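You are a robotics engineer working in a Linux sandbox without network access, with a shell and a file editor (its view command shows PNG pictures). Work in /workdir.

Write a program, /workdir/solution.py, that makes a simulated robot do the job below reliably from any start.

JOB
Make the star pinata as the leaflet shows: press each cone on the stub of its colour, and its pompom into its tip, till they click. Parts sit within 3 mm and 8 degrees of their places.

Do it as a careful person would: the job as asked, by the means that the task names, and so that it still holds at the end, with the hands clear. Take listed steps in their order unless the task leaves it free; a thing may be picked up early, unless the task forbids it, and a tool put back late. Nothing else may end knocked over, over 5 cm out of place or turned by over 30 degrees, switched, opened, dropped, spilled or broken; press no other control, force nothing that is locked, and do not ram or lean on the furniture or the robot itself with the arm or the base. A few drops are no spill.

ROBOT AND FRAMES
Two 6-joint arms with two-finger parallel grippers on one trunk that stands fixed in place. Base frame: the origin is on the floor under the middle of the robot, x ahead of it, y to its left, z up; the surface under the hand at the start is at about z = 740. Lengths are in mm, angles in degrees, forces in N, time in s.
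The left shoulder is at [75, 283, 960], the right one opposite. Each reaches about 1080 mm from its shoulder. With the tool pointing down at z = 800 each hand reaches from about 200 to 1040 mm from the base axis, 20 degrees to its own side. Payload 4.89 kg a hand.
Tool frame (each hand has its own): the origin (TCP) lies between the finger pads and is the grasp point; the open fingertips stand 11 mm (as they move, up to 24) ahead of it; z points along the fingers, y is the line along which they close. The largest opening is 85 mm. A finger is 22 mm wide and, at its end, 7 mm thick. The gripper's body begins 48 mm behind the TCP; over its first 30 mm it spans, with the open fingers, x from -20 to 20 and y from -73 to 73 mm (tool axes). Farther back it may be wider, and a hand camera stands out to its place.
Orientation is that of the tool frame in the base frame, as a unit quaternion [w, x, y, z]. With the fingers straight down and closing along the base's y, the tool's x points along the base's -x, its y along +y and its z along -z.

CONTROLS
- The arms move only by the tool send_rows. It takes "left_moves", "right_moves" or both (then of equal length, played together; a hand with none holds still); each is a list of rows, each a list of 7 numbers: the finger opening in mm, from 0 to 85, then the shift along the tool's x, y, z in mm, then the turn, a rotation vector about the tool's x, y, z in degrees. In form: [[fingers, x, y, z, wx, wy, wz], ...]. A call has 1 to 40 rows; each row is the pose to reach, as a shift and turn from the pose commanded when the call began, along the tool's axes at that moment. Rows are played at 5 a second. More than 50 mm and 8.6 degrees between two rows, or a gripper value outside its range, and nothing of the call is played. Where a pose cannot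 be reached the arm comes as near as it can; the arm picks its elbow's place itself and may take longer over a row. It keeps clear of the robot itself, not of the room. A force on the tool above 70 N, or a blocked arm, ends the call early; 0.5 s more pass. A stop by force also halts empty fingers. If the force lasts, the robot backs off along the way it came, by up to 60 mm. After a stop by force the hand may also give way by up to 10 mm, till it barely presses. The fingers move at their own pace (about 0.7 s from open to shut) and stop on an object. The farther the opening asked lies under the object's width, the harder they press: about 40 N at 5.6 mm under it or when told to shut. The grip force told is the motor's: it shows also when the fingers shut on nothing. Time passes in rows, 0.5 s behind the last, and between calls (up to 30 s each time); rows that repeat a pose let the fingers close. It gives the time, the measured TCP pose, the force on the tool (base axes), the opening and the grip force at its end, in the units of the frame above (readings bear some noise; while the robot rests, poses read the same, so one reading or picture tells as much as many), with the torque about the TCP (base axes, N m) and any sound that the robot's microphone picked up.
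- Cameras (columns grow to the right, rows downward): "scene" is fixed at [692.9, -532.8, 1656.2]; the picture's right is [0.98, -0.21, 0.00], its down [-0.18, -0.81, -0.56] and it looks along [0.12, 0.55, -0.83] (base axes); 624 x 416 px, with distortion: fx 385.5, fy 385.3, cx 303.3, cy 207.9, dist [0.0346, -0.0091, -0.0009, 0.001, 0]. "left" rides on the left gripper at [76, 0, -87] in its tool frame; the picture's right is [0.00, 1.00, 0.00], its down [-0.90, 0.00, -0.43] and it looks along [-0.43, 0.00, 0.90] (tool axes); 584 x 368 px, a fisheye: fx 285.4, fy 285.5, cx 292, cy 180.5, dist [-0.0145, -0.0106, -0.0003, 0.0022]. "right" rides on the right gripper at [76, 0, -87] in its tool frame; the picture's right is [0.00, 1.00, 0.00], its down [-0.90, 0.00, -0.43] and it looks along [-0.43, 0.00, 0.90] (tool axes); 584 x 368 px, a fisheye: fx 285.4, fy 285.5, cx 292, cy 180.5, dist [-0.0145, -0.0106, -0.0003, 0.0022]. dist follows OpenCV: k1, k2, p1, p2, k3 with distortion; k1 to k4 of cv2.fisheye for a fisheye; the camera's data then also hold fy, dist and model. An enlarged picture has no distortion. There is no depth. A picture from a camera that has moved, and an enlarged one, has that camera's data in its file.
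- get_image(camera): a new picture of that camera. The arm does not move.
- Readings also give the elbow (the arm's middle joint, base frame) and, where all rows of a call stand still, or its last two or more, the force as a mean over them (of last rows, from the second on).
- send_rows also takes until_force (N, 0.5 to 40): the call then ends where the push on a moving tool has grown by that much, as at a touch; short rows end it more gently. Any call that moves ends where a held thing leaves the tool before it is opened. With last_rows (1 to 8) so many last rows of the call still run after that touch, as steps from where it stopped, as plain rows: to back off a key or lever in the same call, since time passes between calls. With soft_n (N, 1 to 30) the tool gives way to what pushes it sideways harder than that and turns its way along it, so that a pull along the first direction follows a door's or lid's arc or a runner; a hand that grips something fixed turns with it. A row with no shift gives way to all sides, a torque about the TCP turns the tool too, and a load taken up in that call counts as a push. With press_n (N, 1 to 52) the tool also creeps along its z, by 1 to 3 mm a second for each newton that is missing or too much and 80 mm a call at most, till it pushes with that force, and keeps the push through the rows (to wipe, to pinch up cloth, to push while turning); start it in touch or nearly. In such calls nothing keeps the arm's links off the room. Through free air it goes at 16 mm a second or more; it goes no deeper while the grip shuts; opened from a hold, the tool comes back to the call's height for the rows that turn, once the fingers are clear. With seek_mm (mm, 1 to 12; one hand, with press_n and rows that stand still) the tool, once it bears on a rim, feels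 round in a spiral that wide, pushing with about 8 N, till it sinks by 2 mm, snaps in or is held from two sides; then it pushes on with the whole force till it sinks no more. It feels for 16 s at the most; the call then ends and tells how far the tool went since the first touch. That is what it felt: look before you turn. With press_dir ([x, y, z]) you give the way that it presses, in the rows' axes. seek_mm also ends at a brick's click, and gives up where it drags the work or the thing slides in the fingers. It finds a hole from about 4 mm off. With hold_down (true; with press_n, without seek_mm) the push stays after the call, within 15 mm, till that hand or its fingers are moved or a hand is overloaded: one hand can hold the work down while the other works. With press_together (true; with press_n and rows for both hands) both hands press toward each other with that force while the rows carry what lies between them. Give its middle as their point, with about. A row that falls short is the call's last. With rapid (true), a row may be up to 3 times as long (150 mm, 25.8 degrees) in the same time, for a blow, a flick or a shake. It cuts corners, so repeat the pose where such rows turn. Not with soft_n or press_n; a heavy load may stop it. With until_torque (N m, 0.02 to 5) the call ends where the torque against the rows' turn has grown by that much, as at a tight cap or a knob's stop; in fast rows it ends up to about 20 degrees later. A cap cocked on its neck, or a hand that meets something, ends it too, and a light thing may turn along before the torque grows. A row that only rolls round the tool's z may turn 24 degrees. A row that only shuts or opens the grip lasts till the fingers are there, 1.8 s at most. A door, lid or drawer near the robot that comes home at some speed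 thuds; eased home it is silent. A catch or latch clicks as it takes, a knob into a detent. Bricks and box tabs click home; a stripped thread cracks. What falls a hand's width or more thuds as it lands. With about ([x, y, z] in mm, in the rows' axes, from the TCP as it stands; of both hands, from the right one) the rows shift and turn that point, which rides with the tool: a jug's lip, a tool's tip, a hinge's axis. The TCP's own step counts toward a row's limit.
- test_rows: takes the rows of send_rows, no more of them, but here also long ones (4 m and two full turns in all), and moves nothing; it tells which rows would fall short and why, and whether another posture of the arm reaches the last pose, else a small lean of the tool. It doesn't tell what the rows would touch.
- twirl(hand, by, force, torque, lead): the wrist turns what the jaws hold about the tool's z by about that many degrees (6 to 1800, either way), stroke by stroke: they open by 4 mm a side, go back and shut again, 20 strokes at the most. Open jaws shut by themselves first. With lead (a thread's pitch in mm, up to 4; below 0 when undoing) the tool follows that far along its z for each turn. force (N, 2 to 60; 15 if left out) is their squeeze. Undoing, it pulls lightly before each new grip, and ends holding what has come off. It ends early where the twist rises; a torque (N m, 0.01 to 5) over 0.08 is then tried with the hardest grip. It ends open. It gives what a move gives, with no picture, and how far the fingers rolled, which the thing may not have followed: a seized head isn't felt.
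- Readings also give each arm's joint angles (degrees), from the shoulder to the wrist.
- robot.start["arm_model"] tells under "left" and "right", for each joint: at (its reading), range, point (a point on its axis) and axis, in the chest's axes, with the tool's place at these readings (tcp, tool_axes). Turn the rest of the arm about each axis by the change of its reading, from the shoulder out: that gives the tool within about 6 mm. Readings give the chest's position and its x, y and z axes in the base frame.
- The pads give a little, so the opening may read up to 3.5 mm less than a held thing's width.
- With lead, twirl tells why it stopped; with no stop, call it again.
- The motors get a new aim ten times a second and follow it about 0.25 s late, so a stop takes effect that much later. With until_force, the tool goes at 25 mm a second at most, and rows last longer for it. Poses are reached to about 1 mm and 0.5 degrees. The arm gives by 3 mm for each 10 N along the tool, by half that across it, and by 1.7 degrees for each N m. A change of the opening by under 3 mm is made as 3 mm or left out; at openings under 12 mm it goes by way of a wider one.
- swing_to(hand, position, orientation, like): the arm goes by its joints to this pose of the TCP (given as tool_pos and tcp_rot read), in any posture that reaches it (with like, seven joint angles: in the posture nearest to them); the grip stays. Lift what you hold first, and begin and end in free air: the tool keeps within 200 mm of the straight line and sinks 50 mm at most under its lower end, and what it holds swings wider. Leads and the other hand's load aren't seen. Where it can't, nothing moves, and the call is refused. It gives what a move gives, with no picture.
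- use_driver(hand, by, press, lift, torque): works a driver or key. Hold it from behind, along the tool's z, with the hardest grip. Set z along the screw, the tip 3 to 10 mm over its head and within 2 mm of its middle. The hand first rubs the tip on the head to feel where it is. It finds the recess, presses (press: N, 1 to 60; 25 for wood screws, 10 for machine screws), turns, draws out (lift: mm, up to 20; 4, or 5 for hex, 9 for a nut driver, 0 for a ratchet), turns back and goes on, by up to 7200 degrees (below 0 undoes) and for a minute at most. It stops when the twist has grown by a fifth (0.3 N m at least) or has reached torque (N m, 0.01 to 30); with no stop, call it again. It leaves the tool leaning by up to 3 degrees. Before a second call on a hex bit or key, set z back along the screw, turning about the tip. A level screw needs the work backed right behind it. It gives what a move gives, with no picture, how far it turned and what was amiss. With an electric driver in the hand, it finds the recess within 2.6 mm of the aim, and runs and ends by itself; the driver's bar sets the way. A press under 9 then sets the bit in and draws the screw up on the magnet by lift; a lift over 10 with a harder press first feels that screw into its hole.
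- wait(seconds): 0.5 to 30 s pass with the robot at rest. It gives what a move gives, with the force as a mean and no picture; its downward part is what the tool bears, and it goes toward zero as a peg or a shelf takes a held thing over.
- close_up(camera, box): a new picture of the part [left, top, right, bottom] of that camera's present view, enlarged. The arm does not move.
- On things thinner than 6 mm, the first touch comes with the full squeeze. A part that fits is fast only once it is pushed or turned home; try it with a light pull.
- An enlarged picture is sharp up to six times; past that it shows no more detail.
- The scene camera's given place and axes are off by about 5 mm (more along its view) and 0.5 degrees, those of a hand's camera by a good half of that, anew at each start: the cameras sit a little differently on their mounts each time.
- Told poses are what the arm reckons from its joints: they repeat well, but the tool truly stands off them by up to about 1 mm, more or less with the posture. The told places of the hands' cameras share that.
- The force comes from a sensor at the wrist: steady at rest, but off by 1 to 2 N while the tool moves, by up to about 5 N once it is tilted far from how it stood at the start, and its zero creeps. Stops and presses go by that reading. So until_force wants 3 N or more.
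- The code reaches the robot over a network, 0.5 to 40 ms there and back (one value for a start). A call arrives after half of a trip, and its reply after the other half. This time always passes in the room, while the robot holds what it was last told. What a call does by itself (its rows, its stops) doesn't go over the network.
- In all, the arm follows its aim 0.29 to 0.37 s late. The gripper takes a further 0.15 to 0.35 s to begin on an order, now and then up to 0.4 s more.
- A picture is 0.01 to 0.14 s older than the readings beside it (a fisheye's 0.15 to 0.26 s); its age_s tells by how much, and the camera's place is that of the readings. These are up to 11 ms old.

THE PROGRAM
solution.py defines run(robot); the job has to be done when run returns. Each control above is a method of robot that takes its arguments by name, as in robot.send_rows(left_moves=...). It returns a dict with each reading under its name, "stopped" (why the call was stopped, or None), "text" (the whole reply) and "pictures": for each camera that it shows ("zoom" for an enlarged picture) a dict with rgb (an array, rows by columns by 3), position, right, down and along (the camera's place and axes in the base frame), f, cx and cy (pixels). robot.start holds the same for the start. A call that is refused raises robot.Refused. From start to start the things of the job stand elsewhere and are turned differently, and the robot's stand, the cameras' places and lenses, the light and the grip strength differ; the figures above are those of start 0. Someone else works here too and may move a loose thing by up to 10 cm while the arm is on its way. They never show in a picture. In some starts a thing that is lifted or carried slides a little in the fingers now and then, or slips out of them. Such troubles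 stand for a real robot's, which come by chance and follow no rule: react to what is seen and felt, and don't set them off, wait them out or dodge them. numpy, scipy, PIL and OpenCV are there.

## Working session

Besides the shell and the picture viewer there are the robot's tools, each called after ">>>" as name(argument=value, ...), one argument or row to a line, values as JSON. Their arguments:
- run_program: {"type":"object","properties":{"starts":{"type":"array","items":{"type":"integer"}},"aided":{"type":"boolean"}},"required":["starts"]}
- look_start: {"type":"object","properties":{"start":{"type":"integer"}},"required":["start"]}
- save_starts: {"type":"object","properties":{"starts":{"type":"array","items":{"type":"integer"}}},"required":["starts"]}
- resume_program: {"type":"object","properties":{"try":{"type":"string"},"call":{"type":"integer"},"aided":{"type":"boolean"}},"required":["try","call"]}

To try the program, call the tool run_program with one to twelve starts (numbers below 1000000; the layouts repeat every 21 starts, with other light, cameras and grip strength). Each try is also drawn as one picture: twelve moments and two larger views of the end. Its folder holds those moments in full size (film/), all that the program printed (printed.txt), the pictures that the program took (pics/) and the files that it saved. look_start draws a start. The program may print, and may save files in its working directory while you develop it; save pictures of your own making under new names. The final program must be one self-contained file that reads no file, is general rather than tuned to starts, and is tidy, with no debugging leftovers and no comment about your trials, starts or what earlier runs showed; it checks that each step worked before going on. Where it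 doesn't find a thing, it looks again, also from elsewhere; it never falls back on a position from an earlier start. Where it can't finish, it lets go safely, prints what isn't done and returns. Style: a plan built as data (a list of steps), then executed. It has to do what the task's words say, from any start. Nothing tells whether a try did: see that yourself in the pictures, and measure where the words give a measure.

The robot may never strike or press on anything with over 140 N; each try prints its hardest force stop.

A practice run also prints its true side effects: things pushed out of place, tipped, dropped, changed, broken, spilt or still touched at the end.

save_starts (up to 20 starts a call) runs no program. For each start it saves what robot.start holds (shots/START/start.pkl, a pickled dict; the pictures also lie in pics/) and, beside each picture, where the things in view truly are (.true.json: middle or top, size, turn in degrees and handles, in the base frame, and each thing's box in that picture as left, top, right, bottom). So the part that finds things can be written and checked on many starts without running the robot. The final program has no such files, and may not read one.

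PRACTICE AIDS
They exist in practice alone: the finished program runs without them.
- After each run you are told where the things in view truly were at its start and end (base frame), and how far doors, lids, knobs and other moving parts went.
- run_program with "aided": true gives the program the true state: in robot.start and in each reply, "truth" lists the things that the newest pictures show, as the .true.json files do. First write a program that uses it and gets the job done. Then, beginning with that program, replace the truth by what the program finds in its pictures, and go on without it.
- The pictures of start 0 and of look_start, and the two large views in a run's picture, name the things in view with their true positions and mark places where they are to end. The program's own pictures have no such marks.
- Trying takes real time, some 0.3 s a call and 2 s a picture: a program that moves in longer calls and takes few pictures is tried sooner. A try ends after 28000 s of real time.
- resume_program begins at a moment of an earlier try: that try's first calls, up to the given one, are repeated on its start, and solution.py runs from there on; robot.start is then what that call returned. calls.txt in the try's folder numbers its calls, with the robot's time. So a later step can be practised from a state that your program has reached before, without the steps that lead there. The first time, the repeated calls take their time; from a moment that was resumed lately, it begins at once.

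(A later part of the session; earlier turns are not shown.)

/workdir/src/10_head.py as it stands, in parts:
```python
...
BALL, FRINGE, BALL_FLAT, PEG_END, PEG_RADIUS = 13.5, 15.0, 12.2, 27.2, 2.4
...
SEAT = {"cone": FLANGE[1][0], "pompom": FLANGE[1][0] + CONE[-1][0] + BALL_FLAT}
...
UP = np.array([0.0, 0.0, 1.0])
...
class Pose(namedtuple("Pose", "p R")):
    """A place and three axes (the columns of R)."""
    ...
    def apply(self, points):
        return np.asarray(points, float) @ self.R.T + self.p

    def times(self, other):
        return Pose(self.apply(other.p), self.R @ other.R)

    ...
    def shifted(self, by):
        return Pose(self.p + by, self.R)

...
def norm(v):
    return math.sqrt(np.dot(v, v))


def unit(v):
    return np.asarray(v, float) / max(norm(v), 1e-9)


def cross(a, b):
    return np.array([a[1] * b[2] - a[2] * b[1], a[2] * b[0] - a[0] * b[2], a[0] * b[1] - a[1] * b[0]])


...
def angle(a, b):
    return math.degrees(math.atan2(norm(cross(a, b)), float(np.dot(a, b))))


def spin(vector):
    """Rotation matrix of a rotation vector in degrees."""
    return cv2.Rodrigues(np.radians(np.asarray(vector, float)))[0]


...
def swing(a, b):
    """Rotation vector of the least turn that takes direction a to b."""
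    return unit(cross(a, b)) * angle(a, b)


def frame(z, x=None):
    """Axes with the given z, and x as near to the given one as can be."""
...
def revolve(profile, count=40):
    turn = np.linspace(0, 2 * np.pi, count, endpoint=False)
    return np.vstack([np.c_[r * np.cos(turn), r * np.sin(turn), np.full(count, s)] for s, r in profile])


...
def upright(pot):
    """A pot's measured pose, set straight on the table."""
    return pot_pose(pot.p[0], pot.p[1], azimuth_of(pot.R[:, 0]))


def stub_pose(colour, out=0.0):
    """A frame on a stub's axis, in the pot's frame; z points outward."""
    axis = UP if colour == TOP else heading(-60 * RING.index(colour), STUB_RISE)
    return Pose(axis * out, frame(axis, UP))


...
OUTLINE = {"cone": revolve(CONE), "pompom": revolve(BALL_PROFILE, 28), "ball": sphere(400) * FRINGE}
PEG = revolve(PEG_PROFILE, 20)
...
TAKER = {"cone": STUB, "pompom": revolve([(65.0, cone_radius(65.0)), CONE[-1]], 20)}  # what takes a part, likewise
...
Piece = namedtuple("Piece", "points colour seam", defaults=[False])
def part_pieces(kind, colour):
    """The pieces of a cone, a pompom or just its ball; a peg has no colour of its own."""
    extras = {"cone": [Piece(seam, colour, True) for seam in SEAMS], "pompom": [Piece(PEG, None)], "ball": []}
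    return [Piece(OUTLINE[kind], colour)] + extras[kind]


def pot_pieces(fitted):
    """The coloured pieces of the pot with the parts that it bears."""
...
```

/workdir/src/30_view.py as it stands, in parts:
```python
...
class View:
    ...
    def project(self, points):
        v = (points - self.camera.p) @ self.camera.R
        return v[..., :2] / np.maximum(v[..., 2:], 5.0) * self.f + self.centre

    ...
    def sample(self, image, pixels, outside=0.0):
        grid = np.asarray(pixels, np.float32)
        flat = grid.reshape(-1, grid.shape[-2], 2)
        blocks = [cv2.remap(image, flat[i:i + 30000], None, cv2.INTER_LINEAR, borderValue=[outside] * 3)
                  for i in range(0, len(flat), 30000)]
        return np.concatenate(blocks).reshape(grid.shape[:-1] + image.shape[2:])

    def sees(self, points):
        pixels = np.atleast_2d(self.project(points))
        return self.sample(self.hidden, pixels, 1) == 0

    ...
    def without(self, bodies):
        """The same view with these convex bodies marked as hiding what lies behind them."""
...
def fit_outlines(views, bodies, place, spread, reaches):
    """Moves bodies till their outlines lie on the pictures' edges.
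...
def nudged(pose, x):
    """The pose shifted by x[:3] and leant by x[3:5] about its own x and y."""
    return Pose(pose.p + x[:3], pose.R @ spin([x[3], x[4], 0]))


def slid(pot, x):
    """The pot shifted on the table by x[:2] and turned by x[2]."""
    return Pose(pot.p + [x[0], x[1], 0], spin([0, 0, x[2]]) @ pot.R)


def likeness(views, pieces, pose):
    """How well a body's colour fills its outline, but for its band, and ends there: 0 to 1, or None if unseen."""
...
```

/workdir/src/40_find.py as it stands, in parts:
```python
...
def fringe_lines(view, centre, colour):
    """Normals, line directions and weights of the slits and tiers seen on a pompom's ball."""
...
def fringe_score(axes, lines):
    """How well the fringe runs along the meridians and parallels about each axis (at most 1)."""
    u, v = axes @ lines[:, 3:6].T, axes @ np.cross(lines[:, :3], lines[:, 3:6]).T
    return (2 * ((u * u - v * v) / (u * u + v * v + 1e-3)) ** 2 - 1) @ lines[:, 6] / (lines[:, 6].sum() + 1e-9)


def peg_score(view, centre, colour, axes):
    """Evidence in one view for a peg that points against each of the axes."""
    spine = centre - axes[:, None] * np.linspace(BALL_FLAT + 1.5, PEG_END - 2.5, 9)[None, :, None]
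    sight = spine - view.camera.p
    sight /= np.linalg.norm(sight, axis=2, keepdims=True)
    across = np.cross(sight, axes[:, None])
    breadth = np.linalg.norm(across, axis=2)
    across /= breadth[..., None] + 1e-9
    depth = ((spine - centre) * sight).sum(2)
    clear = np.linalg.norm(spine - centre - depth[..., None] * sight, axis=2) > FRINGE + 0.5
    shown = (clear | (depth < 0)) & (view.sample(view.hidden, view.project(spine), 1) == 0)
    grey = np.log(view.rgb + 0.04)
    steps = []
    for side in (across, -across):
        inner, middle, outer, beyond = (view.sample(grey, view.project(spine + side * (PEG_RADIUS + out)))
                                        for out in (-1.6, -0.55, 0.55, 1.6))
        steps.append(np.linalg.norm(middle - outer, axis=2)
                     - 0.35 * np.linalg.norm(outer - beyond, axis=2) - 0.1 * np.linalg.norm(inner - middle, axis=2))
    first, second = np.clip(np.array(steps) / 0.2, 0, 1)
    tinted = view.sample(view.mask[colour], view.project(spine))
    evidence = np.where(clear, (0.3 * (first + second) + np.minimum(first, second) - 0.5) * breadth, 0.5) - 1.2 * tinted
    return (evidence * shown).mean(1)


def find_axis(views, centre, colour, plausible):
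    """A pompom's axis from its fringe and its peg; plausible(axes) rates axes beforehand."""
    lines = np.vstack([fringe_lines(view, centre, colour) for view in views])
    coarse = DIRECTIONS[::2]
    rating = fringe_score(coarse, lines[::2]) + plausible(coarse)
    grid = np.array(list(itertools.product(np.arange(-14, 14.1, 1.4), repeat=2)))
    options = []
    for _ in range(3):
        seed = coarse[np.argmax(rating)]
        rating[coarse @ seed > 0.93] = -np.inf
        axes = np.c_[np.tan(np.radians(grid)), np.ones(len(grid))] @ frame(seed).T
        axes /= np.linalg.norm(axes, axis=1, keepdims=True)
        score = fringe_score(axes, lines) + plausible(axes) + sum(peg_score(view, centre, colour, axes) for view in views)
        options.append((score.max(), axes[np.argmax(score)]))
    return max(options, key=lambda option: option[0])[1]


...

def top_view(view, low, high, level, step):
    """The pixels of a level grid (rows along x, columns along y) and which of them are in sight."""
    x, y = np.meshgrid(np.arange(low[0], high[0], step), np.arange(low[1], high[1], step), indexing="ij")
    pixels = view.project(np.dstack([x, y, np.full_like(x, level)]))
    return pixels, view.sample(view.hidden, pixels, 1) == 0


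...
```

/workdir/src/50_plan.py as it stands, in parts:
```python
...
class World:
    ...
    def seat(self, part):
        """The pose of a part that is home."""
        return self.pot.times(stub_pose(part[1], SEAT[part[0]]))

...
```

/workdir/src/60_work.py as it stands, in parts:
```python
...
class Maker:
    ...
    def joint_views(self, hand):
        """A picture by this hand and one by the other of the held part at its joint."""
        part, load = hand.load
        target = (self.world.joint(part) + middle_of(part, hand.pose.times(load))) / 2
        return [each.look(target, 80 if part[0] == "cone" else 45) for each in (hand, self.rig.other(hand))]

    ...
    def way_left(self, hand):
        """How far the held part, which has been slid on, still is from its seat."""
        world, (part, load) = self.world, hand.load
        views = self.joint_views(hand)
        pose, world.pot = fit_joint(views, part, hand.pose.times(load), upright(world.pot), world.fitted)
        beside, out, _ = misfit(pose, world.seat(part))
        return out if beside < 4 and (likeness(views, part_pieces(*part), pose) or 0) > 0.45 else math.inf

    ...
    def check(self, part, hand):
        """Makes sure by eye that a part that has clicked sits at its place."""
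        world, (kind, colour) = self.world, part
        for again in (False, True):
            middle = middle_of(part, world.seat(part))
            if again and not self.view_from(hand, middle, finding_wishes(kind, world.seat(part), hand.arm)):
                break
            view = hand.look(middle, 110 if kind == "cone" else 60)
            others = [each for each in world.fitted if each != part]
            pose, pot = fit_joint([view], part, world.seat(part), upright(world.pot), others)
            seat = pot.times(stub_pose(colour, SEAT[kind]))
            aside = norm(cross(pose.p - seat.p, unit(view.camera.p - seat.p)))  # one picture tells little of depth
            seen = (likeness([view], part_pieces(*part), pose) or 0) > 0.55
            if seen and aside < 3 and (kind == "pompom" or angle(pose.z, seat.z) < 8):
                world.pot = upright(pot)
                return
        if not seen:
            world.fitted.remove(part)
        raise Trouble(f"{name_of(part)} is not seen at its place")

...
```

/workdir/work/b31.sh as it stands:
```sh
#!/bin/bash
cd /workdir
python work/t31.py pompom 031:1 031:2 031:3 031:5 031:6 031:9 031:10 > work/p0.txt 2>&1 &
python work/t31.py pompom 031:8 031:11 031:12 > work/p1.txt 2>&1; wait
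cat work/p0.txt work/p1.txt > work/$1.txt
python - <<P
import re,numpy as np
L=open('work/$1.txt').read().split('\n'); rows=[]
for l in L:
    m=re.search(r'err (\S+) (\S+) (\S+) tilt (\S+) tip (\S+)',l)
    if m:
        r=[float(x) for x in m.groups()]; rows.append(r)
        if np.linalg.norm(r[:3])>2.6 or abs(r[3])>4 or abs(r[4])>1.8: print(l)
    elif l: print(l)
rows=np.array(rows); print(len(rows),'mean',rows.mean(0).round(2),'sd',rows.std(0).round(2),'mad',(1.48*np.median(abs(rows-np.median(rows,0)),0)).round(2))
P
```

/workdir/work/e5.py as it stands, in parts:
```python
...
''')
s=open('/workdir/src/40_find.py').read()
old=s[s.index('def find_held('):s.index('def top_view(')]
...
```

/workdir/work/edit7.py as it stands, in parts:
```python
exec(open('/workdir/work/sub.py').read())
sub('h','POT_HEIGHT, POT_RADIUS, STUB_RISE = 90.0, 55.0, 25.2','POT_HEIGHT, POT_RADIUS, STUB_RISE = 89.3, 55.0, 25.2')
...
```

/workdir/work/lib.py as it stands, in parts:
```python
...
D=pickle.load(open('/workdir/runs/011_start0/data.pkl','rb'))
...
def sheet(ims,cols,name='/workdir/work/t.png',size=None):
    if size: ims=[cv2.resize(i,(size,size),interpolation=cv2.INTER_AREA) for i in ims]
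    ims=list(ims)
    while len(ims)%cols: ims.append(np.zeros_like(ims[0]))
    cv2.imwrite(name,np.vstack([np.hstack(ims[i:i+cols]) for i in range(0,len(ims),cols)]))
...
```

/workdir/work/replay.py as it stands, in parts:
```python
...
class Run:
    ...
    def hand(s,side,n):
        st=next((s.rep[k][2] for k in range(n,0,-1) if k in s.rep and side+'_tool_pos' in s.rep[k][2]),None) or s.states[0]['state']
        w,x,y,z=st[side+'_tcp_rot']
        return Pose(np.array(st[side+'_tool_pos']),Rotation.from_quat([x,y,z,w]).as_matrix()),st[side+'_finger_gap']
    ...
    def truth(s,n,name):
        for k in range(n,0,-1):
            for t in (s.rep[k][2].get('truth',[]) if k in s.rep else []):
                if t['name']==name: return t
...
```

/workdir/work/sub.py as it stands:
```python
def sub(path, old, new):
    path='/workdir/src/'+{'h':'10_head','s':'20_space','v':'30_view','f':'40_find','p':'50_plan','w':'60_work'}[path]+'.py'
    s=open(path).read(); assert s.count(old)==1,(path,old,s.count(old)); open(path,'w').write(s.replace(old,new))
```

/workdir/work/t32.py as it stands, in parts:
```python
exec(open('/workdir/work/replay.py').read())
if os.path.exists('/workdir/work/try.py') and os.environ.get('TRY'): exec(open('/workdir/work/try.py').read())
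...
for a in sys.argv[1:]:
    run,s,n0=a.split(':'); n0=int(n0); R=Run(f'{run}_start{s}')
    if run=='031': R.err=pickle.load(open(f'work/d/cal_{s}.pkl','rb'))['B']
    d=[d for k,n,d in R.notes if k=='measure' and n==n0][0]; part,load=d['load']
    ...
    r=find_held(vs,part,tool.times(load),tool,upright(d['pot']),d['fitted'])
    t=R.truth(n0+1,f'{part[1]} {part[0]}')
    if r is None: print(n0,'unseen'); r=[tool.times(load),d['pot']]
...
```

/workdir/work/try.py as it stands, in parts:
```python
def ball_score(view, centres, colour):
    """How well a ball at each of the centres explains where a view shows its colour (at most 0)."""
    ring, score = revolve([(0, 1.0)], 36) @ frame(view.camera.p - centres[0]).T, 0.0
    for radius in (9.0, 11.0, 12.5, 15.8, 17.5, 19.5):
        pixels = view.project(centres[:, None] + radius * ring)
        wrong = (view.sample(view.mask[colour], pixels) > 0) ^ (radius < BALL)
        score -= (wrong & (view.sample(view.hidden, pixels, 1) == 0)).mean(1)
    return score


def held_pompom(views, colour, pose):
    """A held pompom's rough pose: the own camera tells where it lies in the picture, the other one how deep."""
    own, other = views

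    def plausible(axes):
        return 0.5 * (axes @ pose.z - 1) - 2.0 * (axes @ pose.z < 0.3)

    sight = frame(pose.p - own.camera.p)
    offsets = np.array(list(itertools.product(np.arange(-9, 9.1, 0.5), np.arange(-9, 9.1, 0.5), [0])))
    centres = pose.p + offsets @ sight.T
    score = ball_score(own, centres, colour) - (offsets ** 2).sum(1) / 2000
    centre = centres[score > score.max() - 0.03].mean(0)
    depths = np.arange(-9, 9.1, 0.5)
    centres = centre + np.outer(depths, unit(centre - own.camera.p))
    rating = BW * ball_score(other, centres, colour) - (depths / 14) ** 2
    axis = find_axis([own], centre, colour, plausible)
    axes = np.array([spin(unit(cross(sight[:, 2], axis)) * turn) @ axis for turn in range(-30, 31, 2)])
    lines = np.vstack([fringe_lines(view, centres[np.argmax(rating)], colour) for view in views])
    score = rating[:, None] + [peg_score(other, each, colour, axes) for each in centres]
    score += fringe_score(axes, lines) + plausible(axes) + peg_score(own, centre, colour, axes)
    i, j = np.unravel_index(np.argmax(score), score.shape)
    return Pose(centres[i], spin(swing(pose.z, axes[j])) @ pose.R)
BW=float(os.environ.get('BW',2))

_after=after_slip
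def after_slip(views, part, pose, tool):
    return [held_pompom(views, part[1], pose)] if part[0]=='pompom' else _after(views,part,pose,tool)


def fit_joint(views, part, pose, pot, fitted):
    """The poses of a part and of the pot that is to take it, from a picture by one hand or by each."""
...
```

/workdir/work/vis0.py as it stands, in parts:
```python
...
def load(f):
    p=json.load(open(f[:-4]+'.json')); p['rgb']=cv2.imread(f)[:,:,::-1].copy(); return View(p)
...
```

```bash
cd /workdir && python - <<'E'
exec(open('work/sub.py').read())
s=open('src/40_find.py').read()
a=s.index('def after_slip('); b=s.index('def top_view(')
new='''def ball_score(view, centres, colour):
    """How well a pompom's ball at each of the centres explains where a view shows its colour (at most 0)."""
    ring, score = revolve([(0, 1.0)], 36) @ frame(view.camera.p - centres[0]).T, 0.0
    for radius in (9.0, 11.0, 12.5, 15.8, 17.5, 19.5):
        pixels = view.project(centres[:, None] + radius * ring)
        wrong = (view.sample(view.mask[colour], pixels) > 0) ^ (radius < BALL)
        score -= (wrong & (view.sample(view.hidden, pixels, 1) == 0)).mean(1)
    return score


def slipped_pompom(views, colour, pose):
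    """A held pompom's rough pose: the own camera tells where it lies in the picture, the other one how deep."""
    own, other = views

    def plausible(axes):
        return 0.5 * (axes @ pose.z - 1) - 2.0 * (axes @ pose.z < 0.3)

    sight, steps = frame(pose.p - own.camera.p), np.arange(-9, 9.1, 0.5)
    offsets = np.array(list(itertools.product(steps, steps, [0])))
    centres = pose.p + offsets @ sight.T
    score = ball_score(own, centres, colour) - (offsets ** 2).sum(1) / 2000
    centre = centres[score > score.max() - 0.03].mean(0)
    centres = centre + np.outer(steps, unit(centre - own.camera.p))
    rating = 2 * ball_score(other, centres, colour) - (steps / 14) ** 2
    axis = find_axis([own], centre, colour, plausible)
    axes = np.array([spin(unit(cross(sight[:, 2], axis)) * turn) @ axis for turn in range(-30, 31, 2)])
    lines = np.vstack([fringe_lines(view, centres[np.argmax(rating)], colour) for view in views])
    score = rating[:, None] + [peg_score(other, each, colour, axes) for each in centres]
    score += fringe_score(axes, lines) + plausible(axes) + peg_score(own, centre, colour, axes)
    i, j = np.unravel_index(np.argmax(score), score.shape)
    return Pose(centres[i], spin(swing(pose.z, axes[j])) @ pose.R)


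def slipped_cone(views, colour, pose, tool):
    """A held cone's rough pose: it may have slid or turned between the fingers."""
    pads, options = tool.p + 12 * tool.z, []
    for turn, x, z in itertools.product(range(-32, 33, 8), (-7, 0, 7), (-7, 0, 7)):
        R = spin(tool.R[:, 1] * turn)
        slipped = Pose(pads + R @ (pose.p - pads) + tool.R @ [x, 0, z], R @ pose.R)
        score = likeness(views, part_pieces("cone", colour), slipped) or 0.0
        options.append((score - abs(turn) / 600 - math.hypot(x, z) / 300, slipped))
    return max(options, key=lambda option: option[0])[1]


def align(views, part, pose, pot, fitted):
    """The pot's pose behind a part. The arms don't quite agree on where things are: a second camera is set right."""
    first, *others = views
    eyes, beyond = [view.camera for view in others], first.without([pose.apply(OUTLINE[part[0]])])

    def place(x):
        for view, eye in zip(others, eyes):
            view.camera = eye.shifted(x[3:])
        return [slid(pot, x)]

    return place(fit_outlines([beyond, *others], [pot_pieces(fitted)], place, [4, 4, 3, 0.7, 0.7, 0.7], (4, 2, 1.2)))[0]


def fit_joint(views, part, pose, pot, fitted):
    """The poses of a part and of the pot that is to take it, from aligned pictures by one hand or by each."""
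    eyes, (body, *marks) = [view.camera for view in views], part_pieces(*part)

    def place(x):
        for view, eye in zip(views[1:], eyes[1:]):
            view.camera = eye.shifted(x[12:])
        moved = nudged(pose, x)
        return [moved, Pose(pot.p + x[5:8], spin(x[8:11]) @ pot.R), Pose(moved.p, moved.R * (1 + x[11]))]

    size, reaches = (1e-4, (7, 4, 2, 1.2)) if part[0] == "cone" else (0.05, (2, 1.5, 1, 1))  # a fringe has no sure size
    spread = [4, 4, 4, 6, 6] + [4, 4, 1, 1, 1, 3] + [size] + [0.7] * 3
    return place(fit_outlines(views, [marks, pot_pieces(fitted), [body]], place, spread, reaches))[:2]


def find_held(views, part, pose, tool, pot, fitted):
    """The poses of a part that is held before its joint and of the pot; None unless both hands' pictures show them."""
    kind, colour = part
    pot, taker = align(views, part, pose, pot, fitted), stub_pose(colour, SEAT["cone"]).apply(TAKER[kind])
    apart = [view.without([pot.apply(taker)]) for view in views]
    best, best_score = None, 0.5
    for rough in [pose, slipped_cone(apart, colour, pose, tool)] if kind == "cone" else [slipped_pompom(apart, colour, pose)]:
        copies = [copy.copy(view) for view in views]
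        poses = fit_joint(copies, part, rough, pot, fitted)
        scores = [likeness([view], part_pieces(*part), poses[0]) or 0.0 for view in copies]
        if kind == "pompom":  # from the side a finger hides the ball, but the peg has to show
            scores[1] = copies[1].sees(poses[0].apply(PEG[:40])).mean()
        beyond = [view.without([poses[0].apply(OUTLINE[kind])]) for view in copies]
        met = max(likeness([view], [Piece(taker, colour)], poses[1]) or 0.0 for view in beyond)
        if met > 0.74 and min(scores) > 0.45 and np.mean(scores) > best_score:
            best, best_score = poses, np.mean(scores)
    return best


'''
open('src/40_find.py','w').write(s[:a]+new+s[b:])
sub('w','''        views = self.joint_views(hand)
        pose, world.pot = fit_joint(views, part, hand.pose.times(load), upright(world.pot), world.fitted)
''','''        views, pose = self.joint_views(hand), hand.pose.times(load)
        pose, world.pot = fit_joint(views, part, pose, align(views, part, pose, upright(world.pot), world.fitted), world.fitted)
''')
sub('w','''            pose, pot = fit_joint([view], part, world.seat(part), upright(world.pot), others)
''','''            pot = align([view], part, world.seat(part), upright(world.pot), others)
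            pose, pot = fit_joint([view], part, pot.times(stub_pose(colour, SEAT[kind])), pot, others)
''')
E
mv work/try.py work/try_h.py; head -20 work/replay.py; work/b31.sh merged; python work/t31.py cone 031:2 031:8 031:11 | head -70
```

```text
exec(open('/workdir/work/lib.py').read())
import os
def unplain(x):
    if isinstance(x, tuple) and len(x) == 3 and isinstance(x[0], str) and x[0] == "__pose": return Pose(x[1], x[2])
    if isinstance(x, dict): return {k: unplain(v) for k, v in x.items()}
    if type(x) in (list, tuple): return type(x)(unplain(v) for v in x)
    return x
class Run:
    def __init__(s,name):
        s.dir=f'/workdir/runs/{name}'
        s.rep={n:(nm,a,r) for n,nm,a,r in pickle.load(open(s.dir+'/replies.pkl','rb'))}
        s.pic=dict(zip([n for n in sorted(s.rep) if s.rep[n][0]=='close_up'][::-1],sorted(glob.glob(s.dir+'/pics/*_zoom.png'),key=lambda f:int(os.path.basename(f).split('_')[0]))[::-1]))
        s.states=[unplain(pickle.load(open(f,'rb'))) for f in sorted(glob.glob(s.dir+'/state_*.pkl'))]
        s.err={k:h['mount_error'] for k,h in s.states[-1]['hands'].items()}
        s.notes=unplain(pickle.load(open(s.dir+'/notes.pkl','rb'))) if os.path.exists(s.dir+'/notes.pkl') else []
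    def hand(s,side,n):
        st=next((s.rep[k][2] for k in range(n,0,-1) if k in s.rep and side+'_tool_pos' in s.rep[k][2]),None) or s.states[0]['state']
        w,x,y,z=st[side+'_tcp_rot']
        return Pose(np.array(st[side+'_tool_pos']),Rotation.from_quat([x,y,z,w]).as_matrix()),st[side+'_finger_gap']
    def view(s,n,target=None):
031:6 440 red UNSEEN
031:6 562 pink UNSEEN
031:6 800 yellow err -1.2 1.6 0.2 tilt 13.5 tip 1.0 pegs [0.26, 0.53] 1.6s
031:10 649 green err -3.6 2.4 2.2 tilt -1.8 tip 1.6 pegs [0.73, 0.57] 1.3s
031:8 470 red err -0.2 1.2 -1.0 tilt -7.1 tip -3.3 pegs [0.27, -0.1] 1.0s
031:11 384 blue err 0.1 -0.3 -2.0 tilt -12.1 tip -6.0 pegs [0.7, 0.28] 1.2s
031:11 387 blue err 0.9 0.4 -1.4 tilt -1.8 tip -2.0 pegs [0.62, 0.66] 1.2s
031:11 572 green err 0.1 -0.2 -1.7 tilt -13.4 tip -5.8 pegs [0.26, 0.09] 1.3s
031:12 394 orange err -1.4 1.9 -1.1 tilt -0.5 tip -1.3 pegs [0.28, 0.39] 1.0s
031:12 485 blue err -1.5 1.9 -1.2 tilt -2.8 tip -2.2 pegs [0.02, 0.34] 1.1s
132 mean [-0.13  0.48 -0.47 -0.24 -0.56] sd [0.87 0.79 0.68 2.36 0.95] mad [0.89 0.74 0.74 1.26 0.67]
031:2 61 orange err 0.3 0.6 0.4 tilt -0.1 tip 0.3 pegs  1.3s
031:2 109 blue err 0.8 0.3 -0.0 tilt 0.2 tip 0.1 pegs  1.4s
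031:2 144 green err 0.3 0.4 0.3 tilt 0.2 tip 0.4 pegs  1.4s
031:2 181 red err 0.6 0.1 0.4 tilt 0.4 tip 0.7 pegs  1.4s
031:2 229 purple err 0.1 0.7 -0.1 tilt -0.0 tip -0.1 pegs  1.4s
031:2 263 pink err 0.5 0.5 0.4 tilt -0.0 tip 0.4 pegs  1.4s
031:2 289 yellow err 0.8 -1.1 1.1 tilt -0.2 tip 1.1 pegs  1.6s
031:8 59 orange err -0.2 0.6 0.7 tilt 0.2 tip 0.9 pegs  1.4s
031:8 95 blue err -0.3 -1.2 -0.1 tilt 0.0 tip -0.1 pegs  1.5s
031:8 130 green err -0.3 -0.3 0.4 tilt 0.4 tip 0.7 pegs  1.4s
031:8 166 red err -0.1 0.0 0.9 tilt 0.3 tip 1.1 pegs  1.5s
031:8 197 red err -0.7 -0.2 -0.2 tilt 0.4 tip 0.1 pegs  1.4s
031:8 200 red err 0.3 -0.3 0.5 tilt -0.1 tip 0.5 pegs  1.5s
031:8 230 red err -0.1 0.2 0.3 tilt -0.1 tip 0.2 pegs  1.4s
031:8 265 purple err 0.3 -1.2 -1.2 tilt 0.4 tip -0.9 pegs  1.4s
031:8 301 pink err -0.5 0.7 1.0 tilt 0.4 tip 1.3 pegs  1.4s
031:8 327 yellow err -0.2 -0.2 0.7 tilt 1.2 tip 0.7 pegs  1.5s
031:11 77 orange err -0.5 -0.2 0.9 tilt 0.1 tip 1.0 pegs  1.3s
031:11 111 blue err -0.8 0.4 -0.4 tilt -0.3 tip -0.7 pegs  1.5s
031:11 146 green err -0.5 0.6 -0.0 tilt -0.2 tip -0.2 pegs  1.5s
031:11 182 red err -0.8 0.0 0.7 tilt 0.8 tip 1.3 pegs  1.5s
031:11 218 purple err -0.9 -0.0 0.6 tilt 0.2 tip 0.8 pegs  1.5s
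031:11 252 pink err -0.5 -0.4 1.0 tilt 0.5 tip 1.4 pegs  1.4s
031:11 279 yellow err 0.6 1.0 -0.3 tilt -0.2 tip -0.3 pegs  1.5s
```

```bash
cd /workdir && python work/t32.py 031:11:384 031:11:572 031:8:470 031:6:800 031:6:440 031:6:562 031:10:649 031:12:485 031:11:387
```

```text
031:11:384 mid [ 0.1 -0.3 -2. ] tilt 57 69 peg [-6.9  1.6  1.7] pot [741.5  89.3 829.6]
031:11:572 mid [ 0.1 -0.2 -1.7] tilt 51 64 peg [-8.3 -2.1 -0.6] pot [738.9  86.9 829.4]
031:8:470 mid [-0.2  1.2 -0.9] tilt 56 64 peg [-3.7 -0.  -6.8] pot [739.8  91.8 829.3]
031:6:800 mid [-0.6 -1.7 -0.7] tilt 3 3 peg [-1.6 -1.6  0.5] pot [746.2 -21.7 830.7]
440 unseen
031:6:440 mid [ 0.7 -0.8 -0.8] tilt 65 68 peg [0.1 1.  3.1] pot [744.6 -36.3 831.8]
562 unseen
031:6:562 mid [-0.8  0.6  0.7] tilt 65 65 peg [-0.9  1.   1.8] pot [743.4 -37.  831.8]
031:10:649 mid [-2.8  2.   2. ] tilt 66 66 peg [ 2.4  4.1 -7.2] pot [746.3   8.5 829.4]
031:12:485 mid [-1.5  1.9 -1.2] tilt 62 65 peg [-1.2 -1.  -6.8] pot [745.4  71.7 829.1]
031:11:387 mid [ 0.9  0.3 -1.4] tilt 65 67 peg [ 0.1 -0.1 -7.9] pot [741.8  89.3 829.4]
```

View /workdir/work/t.png

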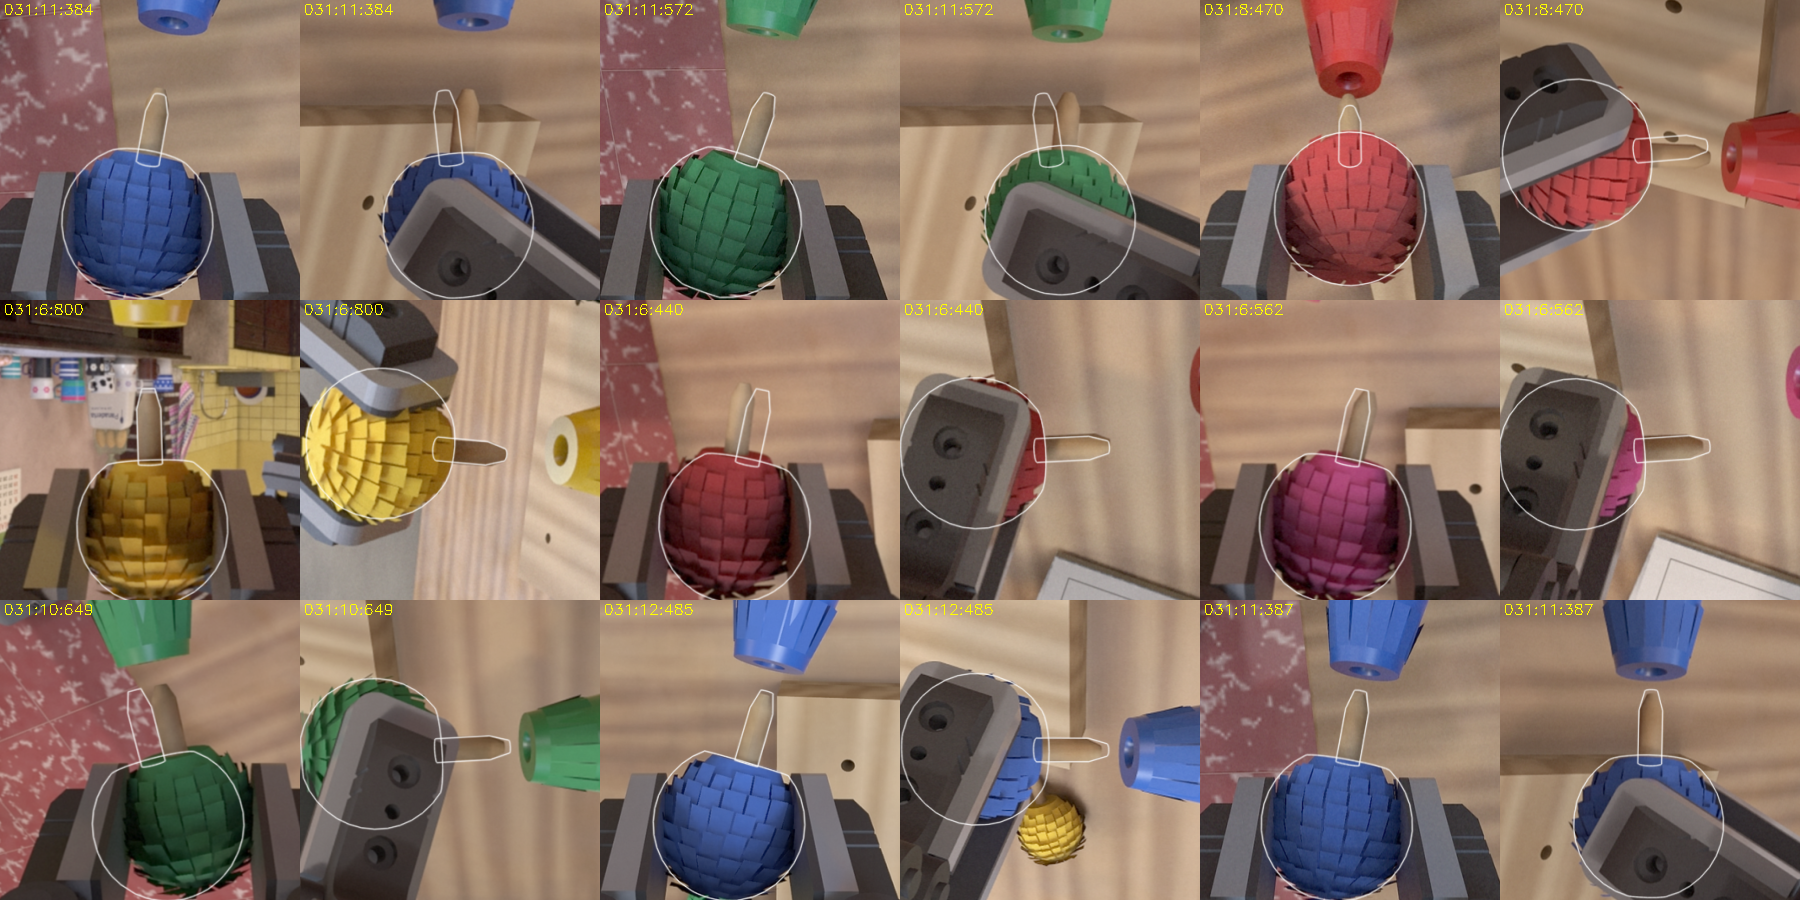

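```bash
cd /workdir && cat > work/t33.py <<'E'
exec(open('/workdir/work/replay.py').read())
np.set_printoptions(precision=2,suppress=True,linewidth=220)
import inspect
src=open('/workdir/src/40_find.py').read()
a=src.index('def slipped_pompom'); b=src.index('def slipped_cone')
code=src[a:b].replace("    return Pose(centres[i]","    DBG.update(locals())\n    return Pose(centres[i]")
DBG={}; exec(code)
for a in sys.argv[1:]:
    run,s,n0=a.split(':'); n0=int(n0); R=Run(f'{run}_start{s}')
    if run=='031': R.err=pickle.load(open(f'work/d/cal_{s}.pkl','rb'))['B']
    d=[d for k,n,d in R.notes if k=='measure' and n==n0][0]; part,load=d['load']
    vs=[R.view(n0),R.view(n0+1)]; tool=R.hand(vs[0].side,n0)[0]
    r=find_held(vs,part,tool.times(load),tool,upright(d['pot']),d['fitted'])
    t=R.truth(n0+1,f'{part[1]} {part[0]}'); D=DBG
    i,j=D['i'],D['j']; ax=D['axes']; c=D['centres']
    print(a,'true tilt',t['tilt'],'coarse tilt',angle(ax[j],UP),'i,j',i,j,'coarse err',c[i]-6.1*ax[j]-t['centre'])
    print(' tilts',np.array([angle(x,UP) for x in ax[::2]]).round())
    print(' best ',D['score'].max(0)[::2])
    print(' fring',fringe_score(ax,D['lines'])[::2])
    print(' own  ',peg_score(D['own'],D['centre'],part[1],ax)[::2])
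    P=np.array([peg_score(D['other'],e,part[1],ax) for e in c])
    print(' other',P.max(0)[::2]); print(' at   ',P.argmax(0)[::2])
    print(' rating',D['rating'][::2])
E
python work/t33.py 031:11:384 031:11:572 031:8:470 031:10:649
```

```text
031:11:384 true tilt 69 coarse tilt 56.03057334666649 i,j 20 15 coarse err [ 0.12 -0.37 -1.66]
 tilts [85. 81. 78. 74. 70. 66. 62. 58. 54. 50. 46. 42. 39. 35. 31. 27.]
 best  [ 0.41  0.41  0.46  0.71  0.81  1.18  1.08  1.13  0.94  1.02  0.75  0.63  0.48  0.28 -0.02 -0.13]
 fring [0.1  0.16 0.21 0.26 0.31 0.35 0.38 0.41 0.42 0.42 0.41 0.39 0.38 0.36 0.32 0.24]
 own   [0.17 0.41 0.44 0.46 0.51 0.59 0.62 0.65 0.57 0.61 0.55 0.43 0.32 0.26 0.14 0.11]
 other [ 0.35  0.29  0.48  0.52  0.41  0.48  0.47  0.36  0.31  0.34  0.46  0.34  0.22  0.1   0.11 -0.06]
 at    [20  5 36 33 30 28 15 12  9  6  3  1  7  3  6  0]
 rating [-1.75 -1.6  -1.53 -1.29 -1.18 -0.86 -0.71 -0.46 -0.28 -0.28 -0.17 -0.24 -0.32 -0.75 -1.18 -1.79 -2.14 -2.66 -3.02]
031:11:572 true tilt 64 coarse tilt 51.478424325442056 i,j 19 13 coarse err [-0.34 -0.54 -1.38]
 tilts [77. 73. 69. 65. 61. 57. 53. 49. 46. 42. 38. 34. 30. 26. 22. 18.]
 best  [0.84 0.7  0.77 1.42 1.23 1.22 1.32 1.43 1.14 0.97 0.93 0.8  0.44 0.38 0.26 0.05]
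 fring [0.3  0.39 0.45 0.5  0.53 0.55 0.54 0.53 0.5  0.47 0.42 0.37 0.32 0.27 0.22 0.18]
 own   [0.38 0.3  0.35 0.43 0.48 0.43 0.61 0.75 0.73 0.66 0.59 0.61 0.4  0.44 0.34 0.22]
 other [ 0.25  0.4   0.44  0.56  0.36  0.55  0.43  0.52  0.33  0.3   0.26  0.15  0.07  0.09 -0.01 -0.04]
 at    [21 27 24 21 26 14 12  9  5  2  0  7  0  1  1 10]
 rating [-2.19 -1.99 -1.75 -1.46 -1.18 -0.8  -0.55 -0.3  -0.12 -0.11 -0.06 -0.13 -0.55 -1.14 -1.46 -1.96 -2.36 -2.88 -3.25]
031:8:470 true tilt 64 coarse tilt 53.28955433661048 i,j 22 17 coarse err [-0.06  1.17 -1.31]
 tilts [87. 83. 79. 75. 71. 67. 63. 59. 55. 51. 47. 43. 39. 35. 31. 27.]
 best  [ 0.02  0.3   0.55  0.48  0.56  0.6   0.78  0.84  0.84  0.79  0.59  0.58  0.28  0.15  0.01 -0.1 ]
 fring [0.09 0.14 0.18 0.22 0.25 0.27 0.31 0.36 0.41 0.44 0.43 0.39 0.35 0.28 0.2  0.11]
 own   [0.32 0.41 0.38 0.38 0.41 0.37 0.49 0.38 0.27 0.17 0.08 0.   0.   0.   0.   0.  ]
 other [0.15 0.06 0.12 0.09 0.61 0.59 0.59 0.48 0.31 0.36 0.3  0.39 0.15 0.13 0.16 0.05]
 at    [36 33 29 20 36 33 30 27 24 20 23 19 19 15 13 19]
 rating [-2.36 -1.99 -1.75 -1.52 -1.29 -1.08 -0.66 -0.63 -0.56 -0.28 -0.23 -0.08 -0.21 -0.36 -0.57 -0.96 -1.53 -2.05 -2.41]
031:10:649 true tilt 66 coarse tilt 64.43327024710648 i,j 15 9 coarse err [-2.59  2.59  2.28]
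 tilts [80. 77. 73. 70. 66. 63. 59. 56. 53. 49. 46. 43. 40. 37. 35. 33.]
 best  [ 0.35  0.    0.53  1.56  1.5   1.5   1.28  1.08  0.85  0.73  0.62  0.65  0.41 -0.05  0.05 -0.1 ]
 fring [0.03 0.13 0.23 0.31 0.37 0.4  0.42 0.42 0.41 0.4  0.39 0.37 0.33 0.29 0.25 0.2 ]
 own   [ 0.6   0.09  0.5   0.81  0.61  0.77  0.78  0.85  0.72  0.69  0.58  0.63  0.47 -0.01  0.17  0.11]
 other [ 0.26  0.51  0.58  0.61  0.58  0.69  0.54  0.36  0.22  0.2  -0.02 -0.1  -0.11 -0.11 -0.08 -0.12]
 at    [30 26 23 20 18 14 11  8  5  2  2  6  6  2  1  4]
 rating [-1.3  -1.16 -1.03 -0.74 -0.79 -0.58 -0.49 -0.35 -0.12 -0.06 -0.17 -0.58 -0.99 -1.69 -2.07 -2.46 -2.97 -3.22 -3.58]
```

```bash
cd /workdir && python - <<'E'
s=open('src/40_find.py').read()
a=s.index('def peg_score'); b=s.index('def find_axis')
code=s[a:b].replace("    return (evidence * shown).mean(1)","""    streaks = np.linalg.norm(np.diff(view.sample(grey, view.project(spine)), axis=1), axis=2) * (shown & clear)[:, 1:] * (shown & clear)[:, :-1]
    return (evidence * shown).mean(1) - SW * np.clip(streaks.max(1) / SS - 0.5, 0, 1)""")
open('work/try.py','w').write(code+"SW=float(os.environ.get('SW',0.3)); SS=float(os.environ.get('SS',0.3))\n")
E
TRY=1 work/b31.sh streak; SW=0.5 SS=0.4 TRY=1 work/b31.sh streak2
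```

```text
031:6 440 red UNSEEN
031:6 562 pink UNSEEN
031:10 649 green err -3.4 2.3 2.0 tilt -0.8 tip 1.7 pegs [0.31, 0.54] 1.2s
031:8 637 yellow err 1.5 2.1 -0.5 tilt -1.0 tip -0.5 pegs [0.77, 0.1] 1.2s
031:11 387 blue err 0.9 0.4 -1.4 tilt -1.7 tip -2.0 pegs [0.62, 0.66] 1.0s
031:12 394 orange err -1.4 1.9 -1.1 tilt -0.5 tip -1.3 pegs [0.28, 0.39] 1.0s
031:12 485 blue err -1.5 1.9 -1.2 tilt -2.8 tip -2.2 pegs [0.02, 0.34] 1.1s
031:12 619 purple err -1.5 1.8 -1.2 tilt 0.6 tip -1.0 pegs [0.51, 0.37] 0.9s
132 mean [-0.12  0.47 -0.45 -0.09 -0.47] sd [0.86 0.81 0.65 1.21 0.62] mad [0.89 0.74 0.74 1.18 0.59]
031:6 440 red UNSEEN
031:6 562 pink UNSEEN
031:10 649 green err -3.4 2.3 2.2 tilt -1.2 tip 1.8 pegs [0.09, 0.58] 1.2s
031:11 387 blue err 0.9 0.4 -1.4 tilt -1.8 tip -2.0 pegs [0.62, 0.66] 1.3s
031:12 394 orange err -1.4 1.9 -1.1 tilt -0.5 tip -1.3 pegs [0.28, 0.39] 1.1s
031:12 485 blue err -1.5 1.9 -1.2 tilt -2.8 tip -2.2 pegs [0.02, 0.34] 1.2s
031:12 619 purple err -1.5 1.8 -1.2 tilt 0.6 tip -1.0 pegs [0.52, 0.37] 1.0s
132 mean [-0.11  0.47 -0.45 -0.1  -0.48] sd [0.87 0.8  0.66 1.19 0.63] mad [0.89 0.74 0.74 1.11 0.59]
```

```bash
cd /workdir && python - <<'E'
exec(open('work/sub.py').read())
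sub('f',"    return (evidence * shown).mean(1)\n","""    bare = shown & clear  # a peg is evenly shaded along its length
    streaks = np.linalg.norm(np.diff(view.sample(grey, view.project(spine)), axis=1), axis=2) * bare[:, 1:] * bare[:, :-1]
    return (evidence * shown).mean(1) - np.clip(streaks.max(1) - 0.15, 0, 0.3)
""")
E
rm work/try.py
cat > work/t34.py <<'E'
exec(open('/workdir/work/replay.py').read())
np.set_printoptions(precision=2,suppress=True,linewidth=220)
src=open('/workdir/src/40_find.py').read()
a=src.index('def find_held'); b=src.index('def top_view')
exec(src[a:b].replace("        if met >","        print(' met',[likeness([view], [Piece(taker, colour)], poses[1]) for view in beyond],'scores',scores,'pot',poses[1].p,'moved',poses[0].p-rough.p,'eye',copies[1].camera.p-eye0); DBG.update(locals())\n        if met >").replace("    kind, colour = part\n","    kind, colour = part; eye0=views[1].camera.p\n"))
DBG={}; ims=[]
for a in sys.argv[1:]:
    run,s,n0=a.split(':'); n0=int(n0); R=Run(f'{run}_start{s}')
    if run=='031': R.err=pickle.load(open(f'work/d/cal_{s}.pkl','rb'))['B']
    d=[d for k,n,d in R.notes if k=='measure' and n==n0][0]; part,load=d['load']
    vs=[R.view(n0),R.view(n0+1)]; tool=R.hand(vs[0].side,n0)[0]
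    print(a); r=find_held(vs,part,tool.times(load),tool,upright(d['pot']),d['fitted'])
    for v in DBG['copies']:
        im=(np.clip(v.rgb[...,::-1],0,1)**0.7*255).astype(np.uint8).copy(); p,pot=DBG['poses']
        im[v.hidden>0]//=2
        for pts in [p.apply(PEG),p.apply(OUTLINE[part[0]]),pot.apply(DBG['taker'])]:
            h=cv2.convexHull(v.project(pts).astype(np.float32))[:,0]
            cv2.polylines(im,[np.round(h*8).astype(np.int32)],True,(255,255,255),1,cv2.LINE_AA,3)
        ims.append(cv2.resize(im,(450,450),interpolation=cv2.INTER_AREA))
sheet(ims,4)
E
python work/t34.py 031:6:440 031:6:562 031:10:649 031:12:485
```

```text
031:6:440
 met [0.2087145293844007, 0.33171151994323655] scores [0.8050183716882614, np.float64(1.0)] pot [744.18 -36.71 829.29] moved [-1.44 -0.01 -0.38] eye [-0.5   0.18 -0.49]
031:6:562
 met [0.11934501142421934, 0.31977425194335] scores [0.8703045546503363, np.float64(1.0)] pot [743.44 -36.96 829.3 ] moved [-0.47 -0.09 -0.86] eye [0.   0.02 0.05]
031:10:649
 met [0.8892515046198186, 0.9256269168320405] scores [0.6724979876576335, np.float64(1.0)] pot [746.36   8.46 829.45] moved [-0.09 -0.39 -0.1 ] eye [ 0.04 -0.12  0.3 ]
031:12:485
 met [0.9037813211845103, 0.912775028176606] scores [0.9254401633069661, np.float64(1.0)] pot [745.41  71.65 829.15] moved [-0.42 -0.08 -1.89] eye [-0.66  1.85 -1.52]
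```

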